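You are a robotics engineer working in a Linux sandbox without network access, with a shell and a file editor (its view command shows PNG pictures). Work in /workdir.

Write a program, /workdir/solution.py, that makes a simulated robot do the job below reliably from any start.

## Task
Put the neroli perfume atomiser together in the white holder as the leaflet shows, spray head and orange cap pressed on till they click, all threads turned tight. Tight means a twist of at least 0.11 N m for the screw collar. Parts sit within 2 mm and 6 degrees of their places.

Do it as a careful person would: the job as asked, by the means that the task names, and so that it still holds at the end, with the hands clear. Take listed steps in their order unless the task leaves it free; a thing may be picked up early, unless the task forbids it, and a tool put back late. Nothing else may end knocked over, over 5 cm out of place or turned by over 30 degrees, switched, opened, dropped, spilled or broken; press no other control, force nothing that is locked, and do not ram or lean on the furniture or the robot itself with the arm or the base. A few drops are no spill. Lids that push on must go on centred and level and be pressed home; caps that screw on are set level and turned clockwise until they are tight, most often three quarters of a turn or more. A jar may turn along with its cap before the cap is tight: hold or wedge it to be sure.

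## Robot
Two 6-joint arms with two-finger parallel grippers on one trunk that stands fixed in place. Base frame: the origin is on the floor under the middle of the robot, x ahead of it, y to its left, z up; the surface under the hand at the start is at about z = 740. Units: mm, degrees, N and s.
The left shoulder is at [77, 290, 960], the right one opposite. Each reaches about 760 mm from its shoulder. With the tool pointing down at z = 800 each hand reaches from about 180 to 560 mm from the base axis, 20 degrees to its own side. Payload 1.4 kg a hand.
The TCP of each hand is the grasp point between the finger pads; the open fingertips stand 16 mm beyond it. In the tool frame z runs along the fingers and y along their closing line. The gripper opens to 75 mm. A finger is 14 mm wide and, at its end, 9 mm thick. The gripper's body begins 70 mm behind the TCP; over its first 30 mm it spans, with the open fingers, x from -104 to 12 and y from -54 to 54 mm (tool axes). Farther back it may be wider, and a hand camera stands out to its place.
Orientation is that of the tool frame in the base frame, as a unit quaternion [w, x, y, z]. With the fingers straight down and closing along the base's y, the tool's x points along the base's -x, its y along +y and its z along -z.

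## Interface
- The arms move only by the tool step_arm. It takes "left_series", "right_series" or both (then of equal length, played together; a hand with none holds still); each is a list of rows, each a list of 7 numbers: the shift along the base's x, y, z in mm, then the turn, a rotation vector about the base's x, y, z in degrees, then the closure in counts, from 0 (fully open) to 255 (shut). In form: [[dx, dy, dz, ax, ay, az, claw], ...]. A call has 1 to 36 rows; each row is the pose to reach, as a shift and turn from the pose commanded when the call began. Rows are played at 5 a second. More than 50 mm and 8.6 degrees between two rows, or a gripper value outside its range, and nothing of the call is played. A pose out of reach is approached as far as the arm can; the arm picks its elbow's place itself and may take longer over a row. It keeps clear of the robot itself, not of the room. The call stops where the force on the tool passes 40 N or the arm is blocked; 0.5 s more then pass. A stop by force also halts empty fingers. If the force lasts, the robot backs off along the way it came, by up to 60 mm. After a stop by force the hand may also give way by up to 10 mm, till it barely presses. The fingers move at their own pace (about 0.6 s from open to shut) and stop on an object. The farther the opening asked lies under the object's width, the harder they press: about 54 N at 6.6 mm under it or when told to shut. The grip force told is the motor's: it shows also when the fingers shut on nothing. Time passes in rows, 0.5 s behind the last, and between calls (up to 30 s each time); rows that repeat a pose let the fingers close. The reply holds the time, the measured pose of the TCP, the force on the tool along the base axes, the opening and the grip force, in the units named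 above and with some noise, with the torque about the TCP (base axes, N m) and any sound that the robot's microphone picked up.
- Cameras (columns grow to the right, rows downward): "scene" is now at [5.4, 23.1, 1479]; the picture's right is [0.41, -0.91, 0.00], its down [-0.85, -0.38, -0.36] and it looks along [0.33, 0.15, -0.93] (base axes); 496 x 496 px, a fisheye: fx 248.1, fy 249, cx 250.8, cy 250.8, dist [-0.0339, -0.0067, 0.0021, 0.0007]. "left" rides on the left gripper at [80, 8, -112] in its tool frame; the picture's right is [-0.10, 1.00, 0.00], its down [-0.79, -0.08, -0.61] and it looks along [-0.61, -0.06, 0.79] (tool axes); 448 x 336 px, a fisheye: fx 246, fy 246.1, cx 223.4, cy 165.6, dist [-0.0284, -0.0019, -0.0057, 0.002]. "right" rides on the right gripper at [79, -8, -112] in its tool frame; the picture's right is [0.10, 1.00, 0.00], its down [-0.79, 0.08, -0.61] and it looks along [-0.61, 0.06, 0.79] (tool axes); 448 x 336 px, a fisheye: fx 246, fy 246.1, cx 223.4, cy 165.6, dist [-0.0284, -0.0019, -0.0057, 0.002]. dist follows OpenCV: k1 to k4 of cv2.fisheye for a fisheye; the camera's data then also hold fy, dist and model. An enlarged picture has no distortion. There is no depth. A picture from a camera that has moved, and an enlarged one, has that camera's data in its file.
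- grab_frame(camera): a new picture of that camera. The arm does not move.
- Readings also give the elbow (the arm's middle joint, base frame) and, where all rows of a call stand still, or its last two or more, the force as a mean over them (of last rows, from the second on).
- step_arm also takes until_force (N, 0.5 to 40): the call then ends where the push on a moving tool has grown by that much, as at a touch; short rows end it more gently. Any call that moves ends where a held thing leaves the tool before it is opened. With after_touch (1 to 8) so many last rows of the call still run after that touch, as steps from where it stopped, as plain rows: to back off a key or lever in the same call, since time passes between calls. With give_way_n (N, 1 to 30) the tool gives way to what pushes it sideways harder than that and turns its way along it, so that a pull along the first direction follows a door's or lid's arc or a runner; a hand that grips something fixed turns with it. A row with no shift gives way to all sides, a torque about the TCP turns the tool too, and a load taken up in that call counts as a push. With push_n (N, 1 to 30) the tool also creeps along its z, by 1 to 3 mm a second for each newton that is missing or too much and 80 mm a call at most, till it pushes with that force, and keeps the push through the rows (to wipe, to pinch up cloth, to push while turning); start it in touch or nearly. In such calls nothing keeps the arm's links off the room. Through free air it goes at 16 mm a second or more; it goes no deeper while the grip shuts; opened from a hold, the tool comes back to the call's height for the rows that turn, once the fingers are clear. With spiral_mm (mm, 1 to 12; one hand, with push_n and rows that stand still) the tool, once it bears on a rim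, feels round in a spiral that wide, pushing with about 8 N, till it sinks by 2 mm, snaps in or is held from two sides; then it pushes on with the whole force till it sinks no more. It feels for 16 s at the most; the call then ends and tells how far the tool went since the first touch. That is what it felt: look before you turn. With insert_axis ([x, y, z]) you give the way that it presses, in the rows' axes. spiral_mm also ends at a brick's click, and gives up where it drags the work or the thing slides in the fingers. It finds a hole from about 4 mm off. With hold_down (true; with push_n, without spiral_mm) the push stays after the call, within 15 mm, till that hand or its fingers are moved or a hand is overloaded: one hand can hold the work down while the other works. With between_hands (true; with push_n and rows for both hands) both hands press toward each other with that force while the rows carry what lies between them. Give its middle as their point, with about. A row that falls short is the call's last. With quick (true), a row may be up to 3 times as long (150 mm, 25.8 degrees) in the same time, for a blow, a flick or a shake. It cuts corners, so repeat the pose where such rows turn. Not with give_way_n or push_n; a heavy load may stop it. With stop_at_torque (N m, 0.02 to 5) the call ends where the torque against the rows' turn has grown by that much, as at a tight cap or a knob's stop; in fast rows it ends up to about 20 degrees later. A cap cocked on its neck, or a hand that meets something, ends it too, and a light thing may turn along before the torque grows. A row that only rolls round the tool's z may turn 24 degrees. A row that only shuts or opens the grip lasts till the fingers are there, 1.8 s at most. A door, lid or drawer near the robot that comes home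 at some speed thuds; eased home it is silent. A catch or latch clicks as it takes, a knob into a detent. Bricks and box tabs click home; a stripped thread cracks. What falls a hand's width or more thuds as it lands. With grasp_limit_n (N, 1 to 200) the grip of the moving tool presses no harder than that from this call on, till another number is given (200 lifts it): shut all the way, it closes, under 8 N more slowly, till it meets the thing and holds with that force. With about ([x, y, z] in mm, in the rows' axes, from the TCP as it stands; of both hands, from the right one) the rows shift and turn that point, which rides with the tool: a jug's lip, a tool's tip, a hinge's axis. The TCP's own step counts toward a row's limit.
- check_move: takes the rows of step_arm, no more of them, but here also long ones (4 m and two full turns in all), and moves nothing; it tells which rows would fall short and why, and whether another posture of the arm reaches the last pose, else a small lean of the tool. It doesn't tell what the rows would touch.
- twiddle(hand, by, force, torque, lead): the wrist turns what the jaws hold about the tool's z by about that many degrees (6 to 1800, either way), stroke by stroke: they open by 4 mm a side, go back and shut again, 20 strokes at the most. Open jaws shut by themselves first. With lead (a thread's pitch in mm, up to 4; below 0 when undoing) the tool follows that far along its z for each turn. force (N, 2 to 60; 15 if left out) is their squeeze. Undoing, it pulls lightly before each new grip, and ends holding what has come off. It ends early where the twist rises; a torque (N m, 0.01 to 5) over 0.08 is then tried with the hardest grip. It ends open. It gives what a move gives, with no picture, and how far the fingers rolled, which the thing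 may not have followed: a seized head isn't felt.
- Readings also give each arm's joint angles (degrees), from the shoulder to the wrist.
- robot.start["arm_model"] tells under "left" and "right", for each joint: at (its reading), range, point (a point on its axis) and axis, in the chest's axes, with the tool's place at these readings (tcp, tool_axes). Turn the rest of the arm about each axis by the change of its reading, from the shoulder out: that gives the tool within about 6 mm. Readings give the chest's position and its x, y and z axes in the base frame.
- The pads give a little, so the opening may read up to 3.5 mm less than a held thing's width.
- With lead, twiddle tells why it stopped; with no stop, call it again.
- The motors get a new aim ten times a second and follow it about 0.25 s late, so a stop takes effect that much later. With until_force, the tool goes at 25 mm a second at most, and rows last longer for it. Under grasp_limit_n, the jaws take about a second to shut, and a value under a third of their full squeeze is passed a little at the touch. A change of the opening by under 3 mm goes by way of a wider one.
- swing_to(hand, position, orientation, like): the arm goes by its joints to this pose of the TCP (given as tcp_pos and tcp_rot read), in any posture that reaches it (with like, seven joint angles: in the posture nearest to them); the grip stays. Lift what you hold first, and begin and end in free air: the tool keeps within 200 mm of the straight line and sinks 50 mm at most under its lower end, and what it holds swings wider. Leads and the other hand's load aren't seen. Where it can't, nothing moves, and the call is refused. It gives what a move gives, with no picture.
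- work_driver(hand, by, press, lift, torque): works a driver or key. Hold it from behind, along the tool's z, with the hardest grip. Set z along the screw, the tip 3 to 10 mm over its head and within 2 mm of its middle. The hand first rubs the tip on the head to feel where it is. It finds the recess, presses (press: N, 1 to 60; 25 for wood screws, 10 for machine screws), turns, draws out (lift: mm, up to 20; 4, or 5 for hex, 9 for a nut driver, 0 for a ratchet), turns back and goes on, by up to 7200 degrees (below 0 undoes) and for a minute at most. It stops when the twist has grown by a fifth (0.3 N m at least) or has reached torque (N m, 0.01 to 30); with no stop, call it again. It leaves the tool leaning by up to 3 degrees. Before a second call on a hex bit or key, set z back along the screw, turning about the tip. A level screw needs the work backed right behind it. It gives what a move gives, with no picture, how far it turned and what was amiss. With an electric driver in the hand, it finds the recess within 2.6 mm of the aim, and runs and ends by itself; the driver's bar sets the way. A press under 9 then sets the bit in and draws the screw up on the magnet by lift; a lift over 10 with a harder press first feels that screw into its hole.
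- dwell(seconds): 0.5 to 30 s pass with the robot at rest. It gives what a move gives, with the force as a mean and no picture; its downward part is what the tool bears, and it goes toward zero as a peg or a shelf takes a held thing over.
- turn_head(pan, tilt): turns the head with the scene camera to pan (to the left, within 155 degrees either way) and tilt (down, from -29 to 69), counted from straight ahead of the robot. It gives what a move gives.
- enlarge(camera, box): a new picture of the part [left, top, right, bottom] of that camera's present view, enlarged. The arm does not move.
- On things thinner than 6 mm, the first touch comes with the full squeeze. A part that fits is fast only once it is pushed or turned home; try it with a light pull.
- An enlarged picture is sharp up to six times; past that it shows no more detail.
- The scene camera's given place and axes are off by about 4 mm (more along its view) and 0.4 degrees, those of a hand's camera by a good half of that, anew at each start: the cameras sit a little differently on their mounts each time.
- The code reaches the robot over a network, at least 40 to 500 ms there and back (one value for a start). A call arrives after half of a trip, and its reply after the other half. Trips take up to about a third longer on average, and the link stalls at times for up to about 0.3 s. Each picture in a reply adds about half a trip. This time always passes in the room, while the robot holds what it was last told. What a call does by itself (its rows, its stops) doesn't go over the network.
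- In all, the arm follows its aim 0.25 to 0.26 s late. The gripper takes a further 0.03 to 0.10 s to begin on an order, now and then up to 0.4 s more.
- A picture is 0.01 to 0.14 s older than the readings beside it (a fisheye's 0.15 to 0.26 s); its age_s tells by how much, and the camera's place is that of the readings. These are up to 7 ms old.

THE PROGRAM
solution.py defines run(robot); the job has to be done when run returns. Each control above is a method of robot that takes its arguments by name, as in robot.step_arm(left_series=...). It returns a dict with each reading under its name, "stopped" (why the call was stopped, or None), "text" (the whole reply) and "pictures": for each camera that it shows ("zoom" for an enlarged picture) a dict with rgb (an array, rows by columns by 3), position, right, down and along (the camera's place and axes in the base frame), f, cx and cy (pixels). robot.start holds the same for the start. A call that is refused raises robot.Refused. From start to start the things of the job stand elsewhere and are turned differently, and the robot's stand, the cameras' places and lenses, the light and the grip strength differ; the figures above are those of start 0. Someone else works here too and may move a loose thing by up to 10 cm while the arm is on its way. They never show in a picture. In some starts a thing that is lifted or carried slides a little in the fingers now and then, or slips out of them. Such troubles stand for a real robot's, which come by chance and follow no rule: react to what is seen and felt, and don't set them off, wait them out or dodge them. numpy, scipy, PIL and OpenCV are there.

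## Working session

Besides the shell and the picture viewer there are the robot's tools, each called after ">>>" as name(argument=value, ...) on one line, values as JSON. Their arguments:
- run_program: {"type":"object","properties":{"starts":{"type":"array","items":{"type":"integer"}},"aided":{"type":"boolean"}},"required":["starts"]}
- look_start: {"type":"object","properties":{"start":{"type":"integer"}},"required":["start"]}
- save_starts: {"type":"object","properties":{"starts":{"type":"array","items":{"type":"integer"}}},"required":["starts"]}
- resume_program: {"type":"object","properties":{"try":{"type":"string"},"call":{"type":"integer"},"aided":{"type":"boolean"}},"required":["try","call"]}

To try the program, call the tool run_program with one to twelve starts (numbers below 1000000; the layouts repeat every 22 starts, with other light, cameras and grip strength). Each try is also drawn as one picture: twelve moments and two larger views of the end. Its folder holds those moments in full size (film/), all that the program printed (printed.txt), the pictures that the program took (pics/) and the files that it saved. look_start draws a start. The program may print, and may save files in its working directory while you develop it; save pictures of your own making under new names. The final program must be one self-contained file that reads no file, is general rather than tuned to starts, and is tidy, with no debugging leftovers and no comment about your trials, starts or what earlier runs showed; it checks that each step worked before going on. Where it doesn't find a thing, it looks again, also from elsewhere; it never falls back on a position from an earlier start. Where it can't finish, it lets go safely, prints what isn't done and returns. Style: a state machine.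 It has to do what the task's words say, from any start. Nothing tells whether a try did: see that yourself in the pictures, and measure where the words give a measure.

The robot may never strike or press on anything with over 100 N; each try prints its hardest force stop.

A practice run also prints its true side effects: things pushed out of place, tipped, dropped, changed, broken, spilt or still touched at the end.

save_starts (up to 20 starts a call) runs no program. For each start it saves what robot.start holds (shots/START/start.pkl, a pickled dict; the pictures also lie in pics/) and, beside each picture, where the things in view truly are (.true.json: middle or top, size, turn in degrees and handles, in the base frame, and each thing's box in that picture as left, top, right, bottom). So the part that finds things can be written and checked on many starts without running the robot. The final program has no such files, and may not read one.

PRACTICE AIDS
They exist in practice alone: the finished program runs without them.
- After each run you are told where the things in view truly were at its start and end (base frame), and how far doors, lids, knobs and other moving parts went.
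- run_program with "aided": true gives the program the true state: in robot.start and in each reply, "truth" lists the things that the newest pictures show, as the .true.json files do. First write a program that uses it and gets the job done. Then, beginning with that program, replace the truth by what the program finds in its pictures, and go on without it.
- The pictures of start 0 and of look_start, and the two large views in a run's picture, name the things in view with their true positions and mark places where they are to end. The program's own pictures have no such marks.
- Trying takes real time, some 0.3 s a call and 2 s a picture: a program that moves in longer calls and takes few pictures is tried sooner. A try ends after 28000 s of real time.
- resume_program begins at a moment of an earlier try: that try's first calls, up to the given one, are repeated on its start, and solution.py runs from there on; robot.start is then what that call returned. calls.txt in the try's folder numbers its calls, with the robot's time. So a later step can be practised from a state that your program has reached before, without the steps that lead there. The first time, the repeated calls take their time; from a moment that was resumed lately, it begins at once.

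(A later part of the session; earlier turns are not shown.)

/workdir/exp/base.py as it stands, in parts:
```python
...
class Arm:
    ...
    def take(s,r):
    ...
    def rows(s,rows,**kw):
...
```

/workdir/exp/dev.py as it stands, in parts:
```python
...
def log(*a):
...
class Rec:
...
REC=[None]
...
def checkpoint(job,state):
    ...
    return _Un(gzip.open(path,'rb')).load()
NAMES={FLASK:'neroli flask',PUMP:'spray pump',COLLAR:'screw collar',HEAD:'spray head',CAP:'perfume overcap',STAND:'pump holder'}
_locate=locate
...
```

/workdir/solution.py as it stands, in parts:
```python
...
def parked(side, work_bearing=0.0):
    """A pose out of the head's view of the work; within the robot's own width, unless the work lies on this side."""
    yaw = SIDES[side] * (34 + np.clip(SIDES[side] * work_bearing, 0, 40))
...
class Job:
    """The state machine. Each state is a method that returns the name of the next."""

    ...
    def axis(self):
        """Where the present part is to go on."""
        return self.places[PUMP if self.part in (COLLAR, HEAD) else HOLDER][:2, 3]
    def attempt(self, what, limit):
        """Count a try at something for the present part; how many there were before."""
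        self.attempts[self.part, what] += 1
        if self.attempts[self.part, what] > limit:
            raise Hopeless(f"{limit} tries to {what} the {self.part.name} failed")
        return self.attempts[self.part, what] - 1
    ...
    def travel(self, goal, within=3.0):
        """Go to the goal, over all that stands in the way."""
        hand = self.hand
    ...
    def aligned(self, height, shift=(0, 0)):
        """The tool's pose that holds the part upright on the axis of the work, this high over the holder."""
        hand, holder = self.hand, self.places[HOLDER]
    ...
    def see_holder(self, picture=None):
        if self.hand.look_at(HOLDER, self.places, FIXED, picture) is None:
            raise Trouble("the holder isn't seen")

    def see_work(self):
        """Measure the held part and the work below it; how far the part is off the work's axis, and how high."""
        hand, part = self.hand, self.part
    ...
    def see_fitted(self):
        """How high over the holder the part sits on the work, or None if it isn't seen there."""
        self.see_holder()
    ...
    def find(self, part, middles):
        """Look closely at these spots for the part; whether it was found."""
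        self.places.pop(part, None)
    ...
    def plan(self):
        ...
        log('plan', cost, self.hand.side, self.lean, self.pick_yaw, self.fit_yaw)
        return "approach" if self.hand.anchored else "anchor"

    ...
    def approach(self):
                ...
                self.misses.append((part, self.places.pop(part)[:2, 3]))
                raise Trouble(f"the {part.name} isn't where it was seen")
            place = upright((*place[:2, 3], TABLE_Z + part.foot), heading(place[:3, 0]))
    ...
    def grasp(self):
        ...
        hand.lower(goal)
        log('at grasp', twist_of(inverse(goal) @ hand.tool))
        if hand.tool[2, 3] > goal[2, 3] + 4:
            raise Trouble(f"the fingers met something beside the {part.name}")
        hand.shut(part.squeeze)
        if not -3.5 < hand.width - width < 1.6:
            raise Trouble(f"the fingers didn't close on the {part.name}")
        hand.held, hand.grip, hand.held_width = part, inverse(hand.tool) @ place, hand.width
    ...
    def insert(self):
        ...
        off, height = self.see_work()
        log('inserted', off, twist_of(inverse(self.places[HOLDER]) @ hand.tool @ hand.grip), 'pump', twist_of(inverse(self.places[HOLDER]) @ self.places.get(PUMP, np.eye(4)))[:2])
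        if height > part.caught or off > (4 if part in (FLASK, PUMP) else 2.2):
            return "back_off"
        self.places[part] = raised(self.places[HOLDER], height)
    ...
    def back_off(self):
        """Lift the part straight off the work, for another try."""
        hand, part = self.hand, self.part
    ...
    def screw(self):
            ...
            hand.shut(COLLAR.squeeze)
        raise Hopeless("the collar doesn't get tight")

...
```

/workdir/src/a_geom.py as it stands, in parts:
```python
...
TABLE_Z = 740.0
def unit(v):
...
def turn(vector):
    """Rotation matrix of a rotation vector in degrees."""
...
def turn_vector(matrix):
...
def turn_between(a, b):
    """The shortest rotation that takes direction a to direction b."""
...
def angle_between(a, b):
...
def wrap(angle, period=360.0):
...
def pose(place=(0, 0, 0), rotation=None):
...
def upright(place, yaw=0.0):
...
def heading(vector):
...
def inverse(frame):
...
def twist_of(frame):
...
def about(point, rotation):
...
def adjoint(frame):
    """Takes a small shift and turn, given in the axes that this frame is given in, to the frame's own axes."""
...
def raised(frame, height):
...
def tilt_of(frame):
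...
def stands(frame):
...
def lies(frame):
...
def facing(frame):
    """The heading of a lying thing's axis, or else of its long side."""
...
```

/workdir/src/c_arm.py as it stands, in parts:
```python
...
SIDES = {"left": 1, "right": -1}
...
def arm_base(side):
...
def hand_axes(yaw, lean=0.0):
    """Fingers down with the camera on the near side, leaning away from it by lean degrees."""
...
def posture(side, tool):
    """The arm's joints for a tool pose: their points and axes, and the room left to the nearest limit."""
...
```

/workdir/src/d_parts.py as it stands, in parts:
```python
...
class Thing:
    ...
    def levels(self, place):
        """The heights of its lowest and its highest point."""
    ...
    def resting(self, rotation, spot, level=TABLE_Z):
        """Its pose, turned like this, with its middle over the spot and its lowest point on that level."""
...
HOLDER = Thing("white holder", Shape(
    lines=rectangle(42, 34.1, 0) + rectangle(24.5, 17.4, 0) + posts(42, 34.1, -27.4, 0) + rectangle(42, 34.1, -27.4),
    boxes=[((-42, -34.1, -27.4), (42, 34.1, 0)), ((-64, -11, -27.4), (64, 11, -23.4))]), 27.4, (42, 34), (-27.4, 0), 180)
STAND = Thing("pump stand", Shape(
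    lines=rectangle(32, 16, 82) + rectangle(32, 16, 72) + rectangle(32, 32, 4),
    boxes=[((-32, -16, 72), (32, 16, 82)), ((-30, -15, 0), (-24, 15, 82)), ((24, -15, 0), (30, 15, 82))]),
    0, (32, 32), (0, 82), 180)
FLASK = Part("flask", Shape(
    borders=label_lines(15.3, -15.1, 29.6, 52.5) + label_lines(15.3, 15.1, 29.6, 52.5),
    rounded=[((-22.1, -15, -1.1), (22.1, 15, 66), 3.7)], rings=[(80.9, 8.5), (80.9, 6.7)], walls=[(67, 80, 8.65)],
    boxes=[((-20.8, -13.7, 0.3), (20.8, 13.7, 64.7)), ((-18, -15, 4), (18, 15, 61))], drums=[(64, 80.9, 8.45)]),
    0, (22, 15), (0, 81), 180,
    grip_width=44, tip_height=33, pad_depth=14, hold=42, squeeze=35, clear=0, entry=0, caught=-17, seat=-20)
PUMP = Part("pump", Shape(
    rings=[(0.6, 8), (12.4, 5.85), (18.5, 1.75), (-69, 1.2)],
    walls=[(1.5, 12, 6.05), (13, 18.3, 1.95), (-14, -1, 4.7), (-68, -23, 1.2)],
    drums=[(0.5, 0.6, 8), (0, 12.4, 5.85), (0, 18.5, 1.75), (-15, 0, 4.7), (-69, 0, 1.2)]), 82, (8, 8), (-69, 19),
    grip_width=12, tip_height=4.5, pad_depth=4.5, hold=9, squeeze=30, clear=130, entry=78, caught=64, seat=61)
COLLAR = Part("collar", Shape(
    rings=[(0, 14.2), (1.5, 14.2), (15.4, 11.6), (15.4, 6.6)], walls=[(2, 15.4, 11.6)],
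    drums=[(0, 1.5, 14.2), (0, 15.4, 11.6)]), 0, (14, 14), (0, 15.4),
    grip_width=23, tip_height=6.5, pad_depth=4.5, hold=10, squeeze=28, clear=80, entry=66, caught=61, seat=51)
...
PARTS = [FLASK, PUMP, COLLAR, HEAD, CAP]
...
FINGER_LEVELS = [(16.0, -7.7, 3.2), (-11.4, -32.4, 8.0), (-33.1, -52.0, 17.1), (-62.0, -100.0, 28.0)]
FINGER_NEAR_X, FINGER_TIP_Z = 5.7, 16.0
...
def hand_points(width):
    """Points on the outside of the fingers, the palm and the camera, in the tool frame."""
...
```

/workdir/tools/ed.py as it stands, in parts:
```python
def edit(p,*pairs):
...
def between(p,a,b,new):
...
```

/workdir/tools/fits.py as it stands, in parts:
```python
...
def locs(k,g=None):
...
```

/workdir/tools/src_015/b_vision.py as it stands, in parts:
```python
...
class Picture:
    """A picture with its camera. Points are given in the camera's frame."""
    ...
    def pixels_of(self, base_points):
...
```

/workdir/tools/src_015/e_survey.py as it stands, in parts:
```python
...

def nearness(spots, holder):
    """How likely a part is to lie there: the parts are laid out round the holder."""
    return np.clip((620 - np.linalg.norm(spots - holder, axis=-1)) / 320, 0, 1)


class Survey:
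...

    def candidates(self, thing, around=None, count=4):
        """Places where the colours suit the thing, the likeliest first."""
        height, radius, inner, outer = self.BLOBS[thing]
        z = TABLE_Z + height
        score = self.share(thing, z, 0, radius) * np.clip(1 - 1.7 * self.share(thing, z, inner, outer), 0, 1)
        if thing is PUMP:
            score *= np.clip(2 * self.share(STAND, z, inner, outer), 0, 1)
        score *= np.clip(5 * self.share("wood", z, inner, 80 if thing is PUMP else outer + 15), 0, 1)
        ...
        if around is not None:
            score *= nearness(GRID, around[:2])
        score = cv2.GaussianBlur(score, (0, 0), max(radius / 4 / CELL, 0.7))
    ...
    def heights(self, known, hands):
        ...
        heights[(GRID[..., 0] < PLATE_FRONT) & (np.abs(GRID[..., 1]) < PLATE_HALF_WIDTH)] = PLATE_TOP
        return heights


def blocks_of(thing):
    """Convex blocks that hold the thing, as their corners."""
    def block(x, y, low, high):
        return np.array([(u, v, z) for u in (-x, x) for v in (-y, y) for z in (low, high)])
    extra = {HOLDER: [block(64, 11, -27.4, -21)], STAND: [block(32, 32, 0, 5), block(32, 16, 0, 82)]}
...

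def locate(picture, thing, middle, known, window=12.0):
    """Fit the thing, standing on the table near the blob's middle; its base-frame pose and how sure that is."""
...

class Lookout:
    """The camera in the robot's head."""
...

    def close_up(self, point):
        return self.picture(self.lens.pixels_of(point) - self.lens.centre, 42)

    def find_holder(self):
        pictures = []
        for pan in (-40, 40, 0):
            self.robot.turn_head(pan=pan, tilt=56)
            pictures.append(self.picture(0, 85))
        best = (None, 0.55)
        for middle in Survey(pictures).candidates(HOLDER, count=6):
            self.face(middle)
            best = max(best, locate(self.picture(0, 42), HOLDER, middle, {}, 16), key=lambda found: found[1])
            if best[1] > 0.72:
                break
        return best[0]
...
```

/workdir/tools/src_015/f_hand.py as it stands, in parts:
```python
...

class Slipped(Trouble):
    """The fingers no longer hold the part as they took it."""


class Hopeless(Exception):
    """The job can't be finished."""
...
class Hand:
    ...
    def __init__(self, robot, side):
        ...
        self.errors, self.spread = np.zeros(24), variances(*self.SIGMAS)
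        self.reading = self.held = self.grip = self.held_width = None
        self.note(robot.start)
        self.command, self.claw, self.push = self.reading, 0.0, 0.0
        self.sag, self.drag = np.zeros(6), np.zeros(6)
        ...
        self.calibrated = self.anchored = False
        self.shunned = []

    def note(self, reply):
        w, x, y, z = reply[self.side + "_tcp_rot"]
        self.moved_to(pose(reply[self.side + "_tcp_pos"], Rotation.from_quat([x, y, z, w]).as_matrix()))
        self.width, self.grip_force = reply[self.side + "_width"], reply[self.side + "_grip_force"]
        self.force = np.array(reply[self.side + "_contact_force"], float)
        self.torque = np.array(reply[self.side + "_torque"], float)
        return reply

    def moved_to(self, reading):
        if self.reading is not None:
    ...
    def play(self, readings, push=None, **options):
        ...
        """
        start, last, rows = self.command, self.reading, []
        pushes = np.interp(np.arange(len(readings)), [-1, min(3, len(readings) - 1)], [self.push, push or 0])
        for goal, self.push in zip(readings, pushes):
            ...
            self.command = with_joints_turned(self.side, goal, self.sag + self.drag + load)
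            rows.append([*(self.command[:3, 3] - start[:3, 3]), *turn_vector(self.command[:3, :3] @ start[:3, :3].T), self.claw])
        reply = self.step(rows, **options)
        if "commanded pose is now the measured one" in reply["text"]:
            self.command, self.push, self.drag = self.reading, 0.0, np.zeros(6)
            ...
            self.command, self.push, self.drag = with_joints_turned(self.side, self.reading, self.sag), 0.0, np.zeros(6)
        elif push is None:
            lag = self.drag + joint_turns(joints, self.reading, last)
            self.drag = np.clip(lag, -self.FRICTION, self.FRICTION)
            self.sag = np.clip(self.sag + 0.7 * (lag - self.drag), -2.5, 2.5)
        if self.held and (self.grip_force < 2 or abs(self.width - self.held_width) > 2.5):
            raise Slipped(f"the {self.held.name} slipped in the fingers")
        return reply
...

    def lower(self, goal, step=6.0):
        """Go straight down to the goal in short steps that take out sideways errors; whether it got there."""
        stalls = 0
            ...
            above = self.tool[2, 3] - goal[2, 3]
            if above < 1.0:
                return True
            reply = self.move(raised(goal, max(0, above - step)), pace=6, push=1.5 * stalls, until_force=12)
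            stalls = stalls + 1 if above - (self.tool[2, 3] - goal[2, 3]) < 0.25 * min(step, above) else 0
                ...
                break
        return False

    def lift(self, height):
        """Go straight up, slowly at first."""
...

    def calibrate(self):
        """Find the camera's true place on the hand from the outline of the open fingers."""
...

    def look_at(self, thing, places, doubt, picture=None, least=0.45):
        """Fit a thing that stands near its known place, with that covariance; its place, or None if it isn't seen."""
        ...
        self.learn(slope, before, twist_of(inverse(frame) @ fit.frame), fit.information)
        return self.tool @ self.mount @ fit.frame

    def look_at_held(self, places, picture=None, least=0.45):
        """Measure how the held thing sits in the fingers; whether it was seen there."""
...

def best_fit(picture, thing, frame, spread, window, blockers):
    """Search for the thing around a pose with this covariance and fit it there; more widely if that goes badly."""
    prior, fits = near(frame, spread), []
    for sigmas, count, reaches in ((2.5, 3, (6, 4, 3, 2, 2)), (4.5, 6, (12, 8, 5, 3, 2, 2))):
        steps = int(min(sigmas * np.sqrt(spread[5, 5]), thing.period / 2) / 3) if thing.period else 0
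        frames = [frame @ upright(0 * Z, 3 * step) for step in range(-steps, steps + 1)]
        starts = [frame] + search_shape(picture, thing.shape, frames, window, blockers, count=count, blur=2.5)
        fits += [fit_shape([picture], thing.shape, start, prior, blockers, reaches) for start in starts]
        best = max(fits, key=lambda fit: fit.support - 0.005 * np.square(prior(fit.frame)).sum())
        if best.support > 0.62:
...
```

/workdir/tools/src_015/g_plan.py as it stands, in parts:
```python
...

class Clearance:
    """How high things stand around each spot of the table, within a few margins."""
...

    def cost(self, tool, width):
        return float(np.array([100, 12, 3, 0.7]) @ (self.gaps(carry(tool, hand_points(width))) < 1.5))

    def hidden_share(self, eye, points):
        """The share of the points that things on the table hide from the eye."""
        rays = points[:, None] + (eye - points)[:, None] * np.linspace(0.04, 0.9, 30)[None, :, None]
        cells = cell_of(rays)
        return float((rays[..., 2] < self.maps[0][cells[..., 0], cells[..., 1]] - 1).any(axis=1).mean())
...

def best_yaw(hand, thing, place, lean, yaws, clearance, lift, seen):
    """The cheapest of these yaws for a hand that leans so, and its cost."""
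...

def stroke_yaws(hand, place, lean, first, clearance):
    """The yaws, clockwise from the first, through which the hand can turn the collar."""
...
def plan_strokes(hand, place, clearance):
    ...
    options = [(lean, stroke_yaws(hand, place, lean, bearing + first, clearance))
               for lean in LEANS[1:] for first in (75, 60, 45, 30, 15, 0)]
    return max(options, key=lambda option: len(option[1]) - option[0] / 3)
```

```bash
cd /workdir; cat > /tmp/e.py <<'EOF'
from ed import *
edit('src/e_survey.py',
('''def nearness(spots, holder):
    """How likely a part is to lie there: the parts are laid out round the holder."""
    return np.clip((620 - np.linalg.norm(spots - holder, axis=-1)) / 320, 0, 1)
''','''def nearness(spots, around):
    """How likely a part is to lie there, when it is expected somewhere round a point."""
    return np.clip((620 - np.linalg.norm(spots - around[:2], axis=-1)) / 320, 0, 1)
'''),
('''    def candidates(self, thing, around=None, count=4):''','''    def candidates(self, thing, around=None, fallen=False, count=4):'''),
('''        z = TABLE_Z + height
        score =''','''        z = TABLE_Z + (min(height, thing.half_size[1] + 5) if fallen else height)
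        score ='''),
('''        if thing is PUMP:
            score *= np.clip(2''','''        if thing is PUMP and not fallen:
            score *= np.clip(2'''),
('nearness(GRID, around[:2])','nearness(GRID, around)'),
('''        return heights

''','''        return heights

    def bare_spots(self):
        """Spots of the table with nothing but wood round them."""
        return GRID[::20, ::20][self.share("wood", TABLE_Z, 0, 45)[::20, ::20] > 0.97]

'''))
between('src/e_survey.py','def locate(picture','class Lookout','''def doubt_of(place, *sigmas):
    """The covariance, in a thing's own axes, of shifts along and turns about the base's axes."""
    back = np.kron(np.eye(2), place[:3, :3].T)
    return back @ variances(*sigmas) @ back.T


def upright_turns(thing):
    return [turn(Z * yaw) for yaw in (np.arange(0, thing.period, 5) if thing.period else [0])]


def fallen_turns(part):
    """The ways in which a part can lie on its side or stand on its head."""
    sides = [turn(Z * yaw) @ turn(Y * 90) @ turn(Z * roll)
             for yaw in range(0, 180 if part in (HEAD, CAP) else 360, 10) for roll in ((0, 90) if part.period else (0,))]
    return sides + ([turn(Y * 180)] if part is COLLAR else [])


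def on_ray(picture, thing, rotation, point, known):
    """The thing at rest on the table or the holder, turned like this, with its middle seen at this point."""
    eye, height = picture.pose[:3, 3], carry(thing.resting(rotation, point, 0), thing.middle)[2]
    for level in ([known[HOLDER][2, 3]] if HOLDER in known and lies(pose(0 * Z, rotation)) else []) + [TABLE_Z]:
        spot = eye + (point - eye) * (level + height - eye[2]) / (point[2] - eye[2])
        if level == TABLE_Z or (np.abs(carry(inverse(known[HOLDER]), spot)[:2]) < HOLDER.half_size).all():
            return thing.resting(rotation, spot, level)


def colour_share(picture, colours, thing, place):
    """How much of the thing's colour hereabouts lies within its outline."""
    corners = thing.corners()
    outline = silhouette(picture, carry(place, corners)) > 0
    nearby = silhouette(picture, carry(place, corners + 8 * np.sign(corners - thing.middle))) > 0
    return (colours & outline).sum() / max((colours & nearby).sum(), 0.15 * outline.sum(), 1)


def right_way_round(picture, part, place):
    """The cap's pose, turned end for end if the end in view says so: its open end shows a dark hole."""
    eye = carry(inverse(place), picture.pose[:3, 3]) - part.middle
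    if part is not CAP or abs(eye[2]) - part.middle[2] < 0.1 * np.linalg.norm(eye):
        return place
    end, across = part.middle * (1 + np.sign(eye[2])), unit(np.cross(eye, Z))
    hole, rim = (np.median(picture.sample(picture.smooth[..., 0], picture.pixels_of(carry(place, end + np.outer(steps, across)))[None]))
                 for steps in (np.linspace(-8, 8, 9), np.array([-14.0, -13.6, -13.2, 13.2, 13.6, 14.0])))
    return place if (hole < 0.75 * rim) == (eye[2] < 0) else place @ about(part.middle, turn(Y * 180))


def locate(picture, thing, middle, known, window=12.0, fallen=False):
    """Fit the thing, at rest near the blob's middle; its base-frame pose and how sure that is."""
    to_camera, eye = inverse(picture.pose), picture.pose[:3, 3]
    blockers = [(other.shape, to_camera @ place, 1.0) for other, place in known.items() if other is not thing]
    if fallen:
        guesses = [on_ray(picture, thing, rotation, middle, known) for rotation in fallen_turns(thing)]
    else:
        guesses = [pose((*middle[:2], TABLE_Z + thing.foot), rotation) for rotation in upright_turns(thing)]
    colours = colour_classes(picture)[thing]
    best = (None, 0.0)
    for frame in search_shape(picture, thing.shape, [to_camera @ guess for guess in guesses], window, blockers, count=8):
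        guess = min(guesses, key=lambda other: np.abs((to_camera @ other - frame)[:3, :3]).sum())
        lean = 6 if lies(guess) else 0.4
        prior = near(to_camera @ guess, doubt_of(guess, 30, 30, 8, lean, lean, 15))
        fit = fit_shape([picture], thing.shape, frame, prior, blockers, (4, 3, 2, 2))
        place = picture.pose @ fit.frame
        worth = fit.support * (1.0 if thing in (PUMP, STAND) and not fallen else colour_share(picture, colours, thing, place))
        if worth > best[1]:
            if not fallen:
                place = upright(place[:3, 3], heading(place[:3, 0]))
            ray = unit(place[:3, 3] - eye)
            best = (pose(ray * (thing.levels(guess)[0] - thing.levels(place)[0]) / ray[2]) @ place, worth)
    return best


def locate_part(picture, part, middle, known, fallen):
    """The poses of the part and of the stand it hangs in, if any, and how sure they are."""
    window = 22 if part in (FLASK, PUMP) else 12
    options = [({}, 0.0)]
    if part is PUMP:
        stand, stand_worth = locate(picture, STAND, middle, known)
        if stand_worth > 0.5:
            place, worth = locate(picture, PUMP, stand[:3, 3], {**known, STAND: stand}, 2)
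            options.append(({STAND: stand, PUMP: place}, min(stand_worth, worth)))
        middle = carry(on_ray(picture, part, turn(Y * 90), middle, known), part.middle)
    for toppled in [False] * (part is not PUMP) + [True] * fallen:
        spot = carry(on_ray(picture, part, np.eye(3), middle, known), part.middle) if part is not PUMP else middle
        place, worth = locate(picture, part, spot, known, window * (2 if part is PUMP else 1), toppled)
        if place is not None:
            options.append(({part: right_way_round(picture, part, place) if fallen else place}, worth))
    return max(options, key=lambda option: option[1])


''')
edit('src/e_survey.py',('best[1] > 0.72','best[1] > 0.7'))

edit('src/f_hand.py',
('''        self.shunned = []

''','''        self.shunned = []

    @property
    def holding(self):
        return self.held is not None and self.grip_force > 2 and abs(self.width - self.held_width) < 2.5

'''),
('''        self.reading = self.held = self.grip = self.held_width = None
''','''        self.reading = self.held = self.grip = self.held_width = None
        self.clicked = False
'''),
('''        return reply

    def moved_to''','''        self.clicked |= any(sound in reply.get("text", "") for sound in ("heard: snap", "heard: click"))
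        return reply

    def moved_to'''),
('''        start, last, rows = self.command, self.reading, []
''','''        start, last, commands = self.command, self.reading, []
'''),
('''            rows.append([*(self.command[:3, 3] - start[:3, 3]), *turn_vector(self.command[:3, :3] @ start[:3, :3].T), self.claw])
        reply = self.step(rows, **options)
''','''            commands.append(self.command)
        distance, angle = gap_between(start, commands[0])
        commands[:0] = way_between(self.side, start, commands[0], np.linspace(0, 1, int(max(distance / 40, angle / 7)) + 2)[1:-1])
        try:
            reply = self.step([[*(command[:3, 3] - start[:3, 3]), *turn_vector(command[:3, :3] @ start[:3, :3].T), self.claw]
                               for command in commands], **options)
        except self.robot.Refused as refusal:
            self.command = start
            raise Trouble(f"a move was refused: {refusal}") from refusal
'''),
('''        elif push is None:
''','''        elif push is None and gap_between(self.reading, last)[0] > 30:
            raise Trouble(f"the {self.side} hand met something on its way")
        elif push is None:
'''),
('''        if self.held and (self.grip_force < 2 or abs(self.width - self.held_width) > 2.5):
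            raise Slipped(''','''        if self.held and not self.holding:
            raise Trouble('''),
('''class Slipped(Trouble):
    """The fingers no longer hold the part as they took it."""


''',''),
('''    def lower(self, goal, step=6.0):
        """Go straight down to the goal in short steps that take out sideways errors; whether it got there."""''',
'''    def lower(self, goal, step=6.0, urge=0.0):
        """Go straight down to the goal in short steps that take out sideways errors; a stall is urged with so many N."""'''),
('''            if above < 1.0:
                return True
''','''            if above < 1.2:
                break
'''),
('push=1.5 * stalls','push=urge * stalls'),
('''                break
        return False
''','''                break
'''),
('''    def calibrate(self):''','''    def close_up(self, point):
        """An enlarged picture round a point of the base frame, with the camera's true pose."""
        picture = self.picture(carry(inverse(self.tool @ self.mount), [point]), 70)
        if picture is not None:
            picture.pose = self.tool @ self.mount
        return picture

    def overview(self):
        pictures = [self.picture(np.array([(side, -0.7, 1), (0, 0.3, 1)]), 0) for side in (-1, 1)]
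        for picture in pictures:
            picture.pose = self.tool @ self.mount
        return Survey(pictures)

    def calibrate(self):'''),
('''        return self.tool @ self.mount @ fit.frame

''','''        picture.pose = self.tool @ self.mount
        return right_way_round(picture, thing, picture.pose @ fit.frame) if fallen else picture.pose @ fit.frame

'''),
('doubt, picture=None, least=0.45):','doubt, picture=None, least=0.45, fallen=False):'))
between('src/f_hand.py','    def look_at_held','def best_fit','''    def look_at_held(self, places, picture=None):
        """Measure how the held thing sits in the fingers, where it may have slid; whether it was seen there."""
        frame = inverse(self.mount) @ self.grip
        spread = adjoint(self.grip) @ variances(2.5, 0.8, 3, 1.2, 4, 1.2) @ adjoint(self.grip).T
        fits = []
        for scale in (1, 3):
            picture = picture or self.picture(carry(frame, self.held.corners()), 6 * scale)
            fits.append(best_fit(picture, self.held, frame, spread * scale ** 2, 7 * scale, self.blockers(places, self.held)))
            best, picture = max(fits, key=lambda fit: fit.support), None
            if best.support > 0.55:
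                break
        if best.support > 0.45:
            self.grip = self.mount @ best.frame
        return best.support > 0.45


''')
between('src/f_hand.py','    prior, fits = near(frame, spread), []','        starts = [frame]','''    prior, fits = near(frame, spread), []
    shows = np.array([1, 1, bool(thing.period)])
    sizes, axes = np.linalg.eigh(spread[3:, 3:] * np.outer(shows, shows))
    for sigmas, count, reaches in ((2.5, 3, (6, 4, 3, 2, 2)), (4.5, 6, (12, 8, 5, 3, 2, 2))):
        steps = int(min(sigmas * np.sqrt(sizes[-1]), 90) / 3)
        frames = [frame @ about(thing.middle, turn(3 * step * axes[:, -1])) for step in range(-steps, steps + 1)]
''')

between('src/g_plan.py','LEANS =','class Clearance','''LEANS = (0, 8, 15, 22, 29, 35, 40, 45, 51)
BACKWARD_LEANS = (-38, -33, -26, -14)
CARRY_Z = 868.0
SPARE = 8.0

# A grip on a part: the hand's yaw from where the part faces, its lean, and whether it takes only the part's upper side.
Grip = collections.namedtuple("Grip", "yaw lean shallow")
# A hand takes the part with a grip and, with a yaw and a lean, fits it or else sets it down on a spot of the table.
Plan = collections.namedtuple("Plan", "cost hand grip yaw lean spot")


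def tips_level(axes):
    """How high the lowest point of the fingertips is over the TCP."""
    return min((axes @ (x, 0, FINGER_TIP_Z))[2] for x in (FINGER_NEAR_X, FINGER_LEVELS[0][1]))


def tool_on(part, place, yaw, lean):
    """The tool's pose that grips the upright part at this place."""
    axes = hand_axes(yaw, lean)
    pad = axes @ (1 + max(lean, 0) / 30, 0, FINGER_TIP_Z - part.pad_depth)
    return pose(place[:3, 3] + (-pad[0], -pad[1], part.tip_height - tips_level(axes)), axes)


def tool_for(part, place, grip):
    """The tool's pose for this grip on the part, however that lies."""
    if stands(place):
        return tool_on(part, place, facing(place) + grip.yaw, grip.lean)
    axes = hand_axes(facing(place) + grip.yaw, grip.lean)
    point = carry(place, Z * part.hold) - axes[:, 2] * (FINGER_TIP_Z - part.pad_depth)
    point += axes[:, 1] * (axes[:, 1] @ (carry(place, part.middle) - point))
    low, high = part.levels(place)
    point[2] = max(point[2], low + 3.5 - tips_level(axes), grip.shallow * (high - 13 - tips_level(axes)))
    return pose(point, axes)


def grip_widths(part, place, tool):
    """The least and the greatest width at which these fingers may stop on the part."""
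    line = place[:3, :3].T @ tool[:3, 1]
    along = int(np.abs(line).argmax())
    widest = (2 * part.half_size[0], 2 * part.half_size[1], np.ptp(part.span))[along]
    if part.period or along == 2:
        return widest, widest
    return part.grip_width, part.grip_width if stands(place) else widest


''')
between('src/g_plan.py','    def cost(self, tool, width)','    def hidden_share','''    def cost(self, tool, width):
        """A price for how near the hand comes to things; the farther from the TCP, the less sure is a point's height."""
        points = hand_points(round(width))
        placed = carry(tool, points) - 0.04 * np.outer(np.hypot(points[:, 0], points[:, 2]), Z)
        return float(np.array([100, 15, 4, 0.7]) @ (self.gaps(placed) < 1.5))

''')
between('src/g_plan.py','def best_yaw','def stroke_yaws','''def set_down_pose(part, held, yaw, lean, spot):
    """The tool's pose in which the part, held like this, touches the table at the spot."""
    return part.resting(hand_axes(yaw, lean) @ held[:3, :3], spot) @ inverse(held)


def pitch_of(held, lean):
    """By how much more a hand must lean to hold the part upright; None if it holds the part by its ends."""
    axis = hand_axes(0, lean) @ held[:3, 2]
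    return None if abs(axis[1]) > 0.7 else np.degrees(np.arctan2(axis[0], axis[2]))


class Planner:
    """Chooses how to bring a part to the work: at once, or by way of a spot where it is set down a better way."""

    DETOUR = 6.0

    def __init__(self, hands, part, places, others, spots):
        self.hands, self.part, self.holder = hands, part, places[HOLDER]
        rest = {thing: place for thing, place in places.items() if thing is not part}
        self.on_table = Clearance(others, rest)
        self.at_work = Clearance(others, {thing: place for thing, place in rest.items() if thing not in PARTS[:PARTS.index(part)]})
        away = np.linalg.norm(spots - self.holder[:2, 3], axis=1)
        cells = cell_of(spots)
        crowded = cv2.dilate(self.on_table.maps[-1], disc(20 / CELL))[cells[:, 0], cells[:, 1]] > TABLE_Z + 1
        self.spots = spots[(away > 100) & (away < 330) & ~crowded]

    @staticmethod
    def cost(hand, tool, width, clearance, lift, seen=None):
        """The price of a pose of the hand, from which it must be able to rise by lift and to see some points."""
        askew = wrap(heading(tool[:3, 1]) - 90 - heading(tool[:3, 3] - arm_base(hand.side)))
        if abs(askew) > 120:
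            return 1000.0
        cost = posture_cost(hand.side, [tool, raised(tool, max(lift, CARRY_Z - tool[2, 3]))]) + (askew / 70) ** 2
        if cost < 100:
            gaps = (gap_between(tool, shunned) for shunned in hand.shunned)
            cost += sum(6 * np.exp(-(angle / 20) ** 2) for distance, angle in gaps if distance < 190)
            cost += clearance.cost(tool, width + 2 * SPARE)
            if seen is not None:
                cost += 8 * clearance.hidden_share(carry(raised(tool, 15), hand.mount[:3, 3]), seen)
        return cost

    def picks(self, place, leans, step=12, clearance=None):
        """For each hand, lean and kind of grip on the part, the cheapest grip: its cost, hand, grip, tool and width."""
        part = self.part
        if lies(place):
            kinds = [(0,), (180,)] + [(90, 270)] * (np.ptp(part.span) < 55)
        else:
            kinds = [(90, 270), (0, 180)] if part.period else [range(0, 360, step)]
        seen = carry(place, part.corners() * (0.9, 0.9, 0) + Z * (part.span[1] / 3 if stands(place) else part.hold))
        depths = (False, True) if lies(place) and part is FLASK else (False,)
        for hand, lean, yaws, shallow in itertools.product(self.hands, leans, kinds, depths):
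            options = []
            for grip in (Grip(yaw, lean, shallow) for yaw in yaws):
                tool = tool_for(part, place, grip)
                width = grip_widths(part, place, tool)[1]
                cost = self.cost(hand, tool, width, clearance or self.on_table, np.abs(part.span).max() + 15, seen)
                options.append((cost + 3 * shallow, hand, grip, tool, width))
            yield min(options, key=lambda option: option[0])

    def fit(self, hand, held, width, lean, step=12):
        """The cheapest yaw for fitting the part, held like this, and its cost."""
        part = self.part
        yaws = range(0, 360, step)
        if part.period:
            yaws = heading(self.holder[:3, 0]) - heading(hand_axes(0, lean) @ held[:3, 0]) + np.array([0, 180])
        rim = carry(self.holder, HOLDER.corners()[4:] + 2 * Z)
        options = []
        for yaw in yaws:
            axes = hand_axes(yaw, lean)
            tool = pose(self.holder[:3, 3] + Z * part.seat - axes @ held[:3, 3], axes)
            options.append((self.cost(hand, tool, width, self.at_work, part.clear - part.seat + 15, rim), yaw))
        cost, yaw = min(options)
        return cost + ((lean - 15) / 16) ** 2 + 1.2 * max(abs(lean) - 38, 0) + 4 * (part is FLASK and width < 40), yaw

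    def direct(self, place, leans=LEANS + BACKWARD_LEANS[:2], step=12):
        """Plans that take the part from this place straight to the work."""
        for cost, hand, grip, tool, width in self.picks(place, leans, step):
            held = inverse(tool) @ place
            pitch = pitch_of(held, grip.lean)
            if cost < 500 and pitch is not None and -40 < grip.lean + pitch < 54:
                extra, yaw = self.fit(hand, held, width, grip.lean + pitch, step)
                yield Plan(cost + extra, hand, grip, yaw, grip.lean + pitch, None)

    def turns(self, held, lean):
        """The leans that set the part down at rest, no less upright than it is; each with the lean that the hand may take."""
        pitch = pitch_of(held, lean)
        if pitch is None:
            return [(lean, lean)]
        aims = [aim for aim in (0, 90, -90, 180) if abs(aim) < abs(pitch) + 45 and (aim or self.part is not PUMP)]
        leans = [lean + wrap(pitch - aim) for aim in aims]
        return [(exact, np.clip(exact, -34, 50)) for exact in leans if -47 < exact < 63]

    def remainder(self, place):
        """Roughly what the job will still cost with the part at rest like this."""
        if stands(place) or self.part is PUMP:
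            leans = (15, 29) if stands(place) else (-38, 51)
            return min((plan.cost for plan in self.direct(place, leans, 36)), default=1000)
        costs = [cost for cost, _, grip, tool, _ in self.picks(place, (-33, 45, 51), 36)
                 if any(abs(exact - grip.lean) > 45 for exact, _ in self.turns(inverse(tool) @ place, grip.lean))]
        return min(costs, default=1000) + (self.DETOUR + 6) * (1 if lies(place) else 2)

    def set_downs(self, hand, held, width, lean):
        """For some yaws of a hand that leans so, the cheapest spot: its cost, the yaw and the spot."""
        base = arm_base(hand.side)[:2]
        spots = [spot for spot in self.spots if 220 < np.linalg.norm(spot - base) < 520]
        for askew in range(-100, 101, 25):
            options = []
            for spot in spots:
                yaw = heading(spot - base) + askew
                cost = self.cost(hand, set_down_pose(self.part, held, yaw, lean, spot), width, self.on_table, 60)
                options.append((cost + np.linalg.norm(spot - self.holder[:2, 3]) / 150, yaw, spot))
            yield from sorted(options, key=lambda option: option[0])[:2]

    def detours(self, place):
        """Plans that set the part down on the table first."""
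        openings = []
        for cost, hand, grip, tool, width in self.picks(place, (0, 15, 29, 40, 45, 51) + BACKWARD_LEANS):
            held = inverse(tool) @ place
            for exact, lean in self.turns(held, grip.lean):
                tilt = angle_between(hand_axes(0, exact) @ held[:3, 2], Z)
                cost_so_far = cost + abs(exact - lean) / 4 + (lean / 40) ** 2
                openings.append((cost_so_far + tilt / 7, cost_so_far, hand, grip, held, width, exact, lean, round(tilt / 90)))
        openings.sort(key=lambda opening: opening[0])
        tried = collections.Counter()
        for _, cost, hand, grip, held, width, exact, lean, quarter_turns in openings:
            tried[quarter_turns] += 1
            if tried[quarter_turns] <= 3:
                for extra, yaw, spot in self.set_downs(hand, held, width, lean):
                    if extra < 100:
                        rest = self.part.resting(hand_axes(yaw, exact) @ held[:3, :3], spot)
                        yield Plan(cost + extra + self.DETOUR + self.remainder(rest), hand, grip, yaw, lean, spot)

    def best(self, place):
        """The cheapest plan for the part at this place, on the table or on the work."""
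        if stands(place) and np.linalg.norm((place - self.holder)[:2, 3]) < 8:
            plans = [Plan(cost + ((grip.lean - 15) / 16) ** 2, hand, grip, facing(place) + grip.yaw, grip.lean, None)
                     for cost, hand, grip, _, _ in self.picks(place, LEANS, clearance=self.at_work)]
        else:
            plans = list(self.direct(place))
            if min((plan.cost for plan in plans), default=1000) > 2 * self.DETOUR:
                plans += self.detours(place)
        return min(plans, key=lambda plan: plan.cost, default=None)

    def view_of_work(self, hand):
        """A pose from which the hand's camera has the holder well in view."""
        rim = carry(self.holder, HOLDER.corners()[4:] + 2 * Z)
        tools = [tool_on(COLLAR, raised(self.holder, 60), yaw, lean) for yaw in range(0, 360, 12) for lean in (15, 29, 40)]
        return view_pose(hand.side, min(tools, key=lambda tool: self.cost(hand, tool, 59, self.at_work, 60, rim)))

    def search_pose(self, hand, target, askew):
        """A pose high over the table from which the hand's camera looks aslant at the target."""
        base = arm_base(hand.side)
        yaw = heading(target - base) + askew
        place = np.r_[target[:2], CARRY_Z + 60] - turn(Z * yaw) @ (120, 0, 0)
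        tools = [pose(place + share * (base - place) * (1, 1, 0), hand_axes(yaw, 15)) for share in np.arange(0, 0.6, 0.05)]
        return max(tools, key=lambda tool: min(posture(hand.side, tool)[2], 20))


''')
edit('src/g_plan.py',('for lean in LEANS[1:] for first','for lean in LEANS[1:-1] for first'))
EOF
tools/py /tmp/e.py
cat > src/h_job.py <<'EOF'


# ---------------------------------------------------------------- the job

FIXED = variances(0.01, 0.01, 0.01, 0.01, 0.01, 0.01)
TIGHT, PITCH = 0.2, 3.0


def parked(side, work_bearing=0.0):
    """A pose out of the head's view of the work; within the robot's own width, unless the work lies on this side."""
    yaw = SIDES[side] * (34 + np.clip(SIDES[side] * work_bearing, 0, 40))
    return pose(arm_base(side) + turn(Z * yaw) @ (195, 0, 60), hand_axes(yaw))


class Job:
    """The state machine. Each state is a method that returns the name of the next."""

    def __init__(self, robot):
        self.robot = robot
        self.hands = [Hand(robot, side) for side in SIDES]
        self.lookout = Lookout(robot)
        self.todo = list(PARTS)
        self.places, self.others, self.spots = {}, None, None
        self.hand = self.choice = None
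        # The parts that have been let go, with where that was, and the spots where a part was wrongly seen.
        self.fallen, self.misses = {}, []
        self.fastened = False
        self.attempts = collections.Counter()

    @property
    def part(self):
        return self.todo[0]

    @property
    def fitted(self):
        return [part for part in PARTS if part not in self.todo]

    @property
    def axis(self):
        """Where the present part is to go on."""
        return self.places[PUMP if self.part in (COLLAR, HEAD) else HOLDER][:2, 3]

    def on_work(self, place):
        return stands(place) and np.linalg.norm(place[:2, 3] - self.axis) < 8

    def attempt(self, what, limit):
        """Count a try at something for the present part; how many there were before."""
        self.attempts[self.part, what] += 1
        if self.attempts[self.part, what] > limit:
            raise Hopeless(f"{limit} tries to {what} the {self.part.name} failed")
        return self.attempts[self.part, what] - 1

    def clearance(self, *without):
        return Clearance(self.others, {thing: place for thing, place in self.places.items() if thing not in without})

    def planner(self):
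        return Planner(self.hands, self.part, self.places, self.others, self.spots)

    # ---- moves

    def travel(self, goal, within=3.0):
        """Go to the goal, over all that stands in the way."""
        hand = self.hand
        points = hand_points(round(hand.width))
        if hand.held:
            points = np.r_[points, carry(hand.grip, hand.held.corners())]
        clearance, start = self.clearance(hand.held), hand.tool
        distance, angle = gap_between(start, goal)
        far = distance > 200 and not hand.held
        level, pace, margin = 0.0, 20.0 if hand.held else 40.0, min(8 + distance / 10 + angle / 5, 27)
        for tool in way_between(hand.side, start, goal, np.linspace(0, 1, 25)):
            placed = carry(tool, points)
            lowest = placed[:, 2].min()
            lack = max(min(margin - clearance.gaps(placed)[2 + (margin > 20)], CARRY_Z + 25 - lowest), far * (CARRY_Z - lowest))
            if lack > 0:
                level = max(level, tool[2, 3] + lack)
        if level > min(start[2, 3], goal[2, 3]):
            for tool in (start, goal):
                hand.reach(raised(tool, max(0, level - tool[2, 3])), within=3.5, pace=pace, tries=2)
        hand.reach(goal, within, pace)

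    def park(self):
        if self.hand is not None:
            self.travel(parked(self.hand.side, heading(self.places[HOLDER][:3, 3])), within=25)
        self.hand = None

    def take_up(self, hand):
        """Work with this hand. Its first look is at its own fingers and the holder, which ties its readings to the table."""
        if hand is not self.hand:
            self.park()
        self.hand = hand
        if hand.width < 70:
            hand.open(75)
        if not hand.anchored:
            self.travel(self.planner().view_of_work(hand), within=10)
            hand.calibrate()
            self.see_holder()
            hand.anchored = True

    def let_go(self):
        """Open the fingers and lift them clear of the part between them."""
        hand = self.hand
        top = hand.held.levels(hand.tool @ hand.grip)[1] if hand.held else self.part.levels(self.places[self.part])[1]
        hand.open(min(hand.width + 2 * SPARE, 75))
        hand.lift(top + 12 - hand.tool[2, 3] - tips_level(hand.tool[:3, :3]))

    def aligned(self, height, shift=(0, 0)):
        """The tool's pose that holds the part upright on the axis of the work, this high over the holder."""
        hand, holder = self.hand, self.places[HOLDER]
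        axes = hand_axes(self.choice.yaw, self.choice.lean)
        axes = turn_between(axes @ hand.grip[:3, 2], Z) @ axes
        if self.part.period:
            axes = turn(Z * wrap(heading(holder[:3, 0]) - heading(axes @ hand.grip[:3, 0]), 180)) @ axes
        return pose(np.r_[self.axis + shift, holder[2, 3] + height] - axes @ hand.grip[:3, 3], axes)

    def stroke(self, yaws):
        """Turn the gripped collar clockwise through these yaws, the last way to its seat in steps; whether it is tight."""
        hand, place = self.hand, self.places[COLLAR]
        tools = [about(place[:3, 3], turn(Z * (yaw - yaws[0]))) @ hand.tool for yaw in yaws]
        loose = (place[2, 3] - self.places[HOLDER][2, 3] - COLLAR.seat - 0.7) / PITCH * 360
        swift = max(1, sum(yaws[0] - yaw < loose for yaw in yaws))
        hand.follow(tools[:swift], push=3)
        for tool in tools[swift:]:
            before = hand.torque[2]
            hand.follow([tool] * 3, push=2)
            if hand.torque[2] > TIGHT and before > 0.75 * TIGHT:
                return True
        return False

    # ---- looks

    def see_holder(self):
        if self.hand.look_at(HOLDER, self.places, FIXED) is None:
            raise Trouble("the holder isn't seen")

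    def see_held(self, picture=None):
        if not self.hand.look_at_held(self.places, picture):
            raise Trouble(f"the {self.part.name} isn't seen in the fingers")

    def see_work(self):
        """Measure the held part and the work below it; how far the part is off the work's axis, and how high."""
        hand, part = self.hand, self.part
        self.see_holder()
        points = carry(hand.grip, part.corners())
        if part in (COLLAR, HEAD):
            points = np.r_[points, carry(inverse(hand.tool) @ self.places[PUMP], PUMP.corners() * (1, 1, 0) + 5 * Z)]
        picture = hand.picture(carry(inverse(hand.mount), points), 6)
        self.see_held(picture)
        if part in (COLLAR, HEAD):
            pump = hand.look_at(PUMP, self.places, variances(0.6, 0.6, 0.2, 0.2, 0.2, 0.1), picture)
            if pump is not None:
                self.places[PUMP] = upright((*pump[:2, 3], self.places[PUMP][2, 3]))
        place = (hand.tool @ hand.grip)[:3, 3]
        return np.linalg.norm(place[:2] - self.axis), place[2] - self.places[HOLDER][2, 3]

    def see_fitted(self):
        """How high over the holder the part sits on the work, or None if it isn't seen there."""
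        part = self.part
        self.see_holder()
        for doubt in (variances(0.5, 0.5, 3, 0.7, 0.7, 0.7), variances(1.5, 1.5, 6, 4, 4, 3)):
            place = self.hand.look_at(part, self.places, doubt, least=0.4)
            if place is not None and part.seat - 4 < place[2, 3] - self.places[HOLDER][2, 3] < part.caught + 7:
                self.places[part][2, 3] = place[2, 3]
                return place[2, 3] - self.places[HOLDER][2, 3]
        return None

    def find(self, part, camera, middles):
        """Look closely at these spots for the part; whether it was found."""
        known = {thing: place for thing, place in self.places.items() if thing is not part}
        best = ({}, 0.33)
        for middle in middles:
            picture = camera.close_up(middle)
            if picture is not None:
                found, worth = locate_part(picture, part, middle, known, part in self.fallen)
                worth *= nearness(middle[:2], self.fallen.get(part, self.places[HOLDER][:3, 3]))
                worth *= 0.7 ** sum(thing is part and np.linalg.norm(spot - middle[:2]) < 30 for thing, spot in self.misses)
                best = max(best, (found, worth), key=lambda option: option[1])
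                if worth > 0.6:
                    break
        self.places.update(best[0])
        return part in best[0]

    def find_among(self, part, camera, overview):
        around = self.fallen.get(part, self.places[HOLDER][:3, 3])
        return self.find(part, camera, overview.candidates(part, around, part in self.fallen))

    def find_again(self, part):
        """Whether the part is still at its place, as far as the head can see that place."""
        if part not in self.places:
            return False
        place = self.places[part]
        outline = carry(place, part.corners() * (1, 1, 0) + Z * part.span[1] / 2)
        if self.clearance(part, STAND).hidden_share(self.lookout.lens.pose[:3, 3], outline) > 0.25:
            return True
        if not self.find(part, self.lookout, [outline.mean(axis=0)]):
            del self.places[part]
        return part in self.places

    # ---- states

    def start(self):
        for hand in self.hands:
            hand.reach(parked(hand.side), within=25)
        holder = self.lookout.find_holder()
        if holder is None:
            self.attempt("find the holder for", 2)
            return "start"
        self.places[HOLDER] = holder
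        for hand in self.hands:
            hand.reach(parked(hand.side, heading(holder[:3, 3])), within=25)
        return "survey"

    def survey(self):
        """With the arms out of the way, find all parts that are still to be fitted."""
        self.attempt("find", 12)
        self.park()
        self.lookout.face(self.places[HOLDER][:3, 3])
        missing = [part for part in self.todo if not self.find_again(part)]
        if missing:
            overview = self.lookout.overview()
            for part in missing:
                self.find_among(part, self.lookout, overview)
            self.others, self.spots = overview.heights(self.places, self.hands), overview.bare_spots()
        return "plan" if self.part in self.places else "search"

    def search(self):
        """Look for the part from other places with a hand's camera, and where the parked arm hid the table."""
        part, holder = self.part, self.places[HOLDER][:3, 3]
        count = self.attempt("search for", 9)
        self.fallen.setdefault(part, holder)
        target = (holder, self.fallen[part], holder + turn(Z * 120 * (count // 3)) @ (130, 0, 0))[count % 3]
        self.take_up(min(self.hands, key=lambda hand: np.linalg.norm(target - arm_base(hand.side))))
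        self.travel(self.planner().search_pose(self.hand, target, (50, -50)[count % 2]), within=15)
        for camera in (self.hand, self.lookout):
            if self.find_among(part, camera, camera.overview()):
                self.others = self.others_without(part)
                return "plan"
        return "search"

    def others_without(self, part):
        """The map of heights, less what this part was taken for while it was unknown."""
        near_part = np.linalg.norm(GRID - carry(self.places[part], part.middle)[:2], axis=2) < np.ptp(part.span) / 2 + 25
        return np.where(near_part & (self.others < TABLE_Z + 100), np.float32(TABLE_Z), self.others)

    def plan(self):
        self.attempt("reach", 12)
        self.choice = self.planner().best(self.places[self.part])
        log('plan', self.choice and (self.choice.cost, self.choice.hand.side, *self.choice[2:]), 'tilt', tilt_of(self.places[self.part]))
        if self.choice is None or self.choice.cost > 210:
            raise Hopeless(f"no hand can take the {self.part.name} where it is")
        self.take_up(self.choice.hand)
        return "approach"

    def approach(self):
        """Come over the part, and measure it from high up and from close by."""
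        hand, part, grip = self.hand, self.part, self.choice.grip
        self.travel(view_pose(hand.side, tool_for(part, self.places[part], grip)), within=10)
        for unsure in (8, 2):
            expected = self.places[part]
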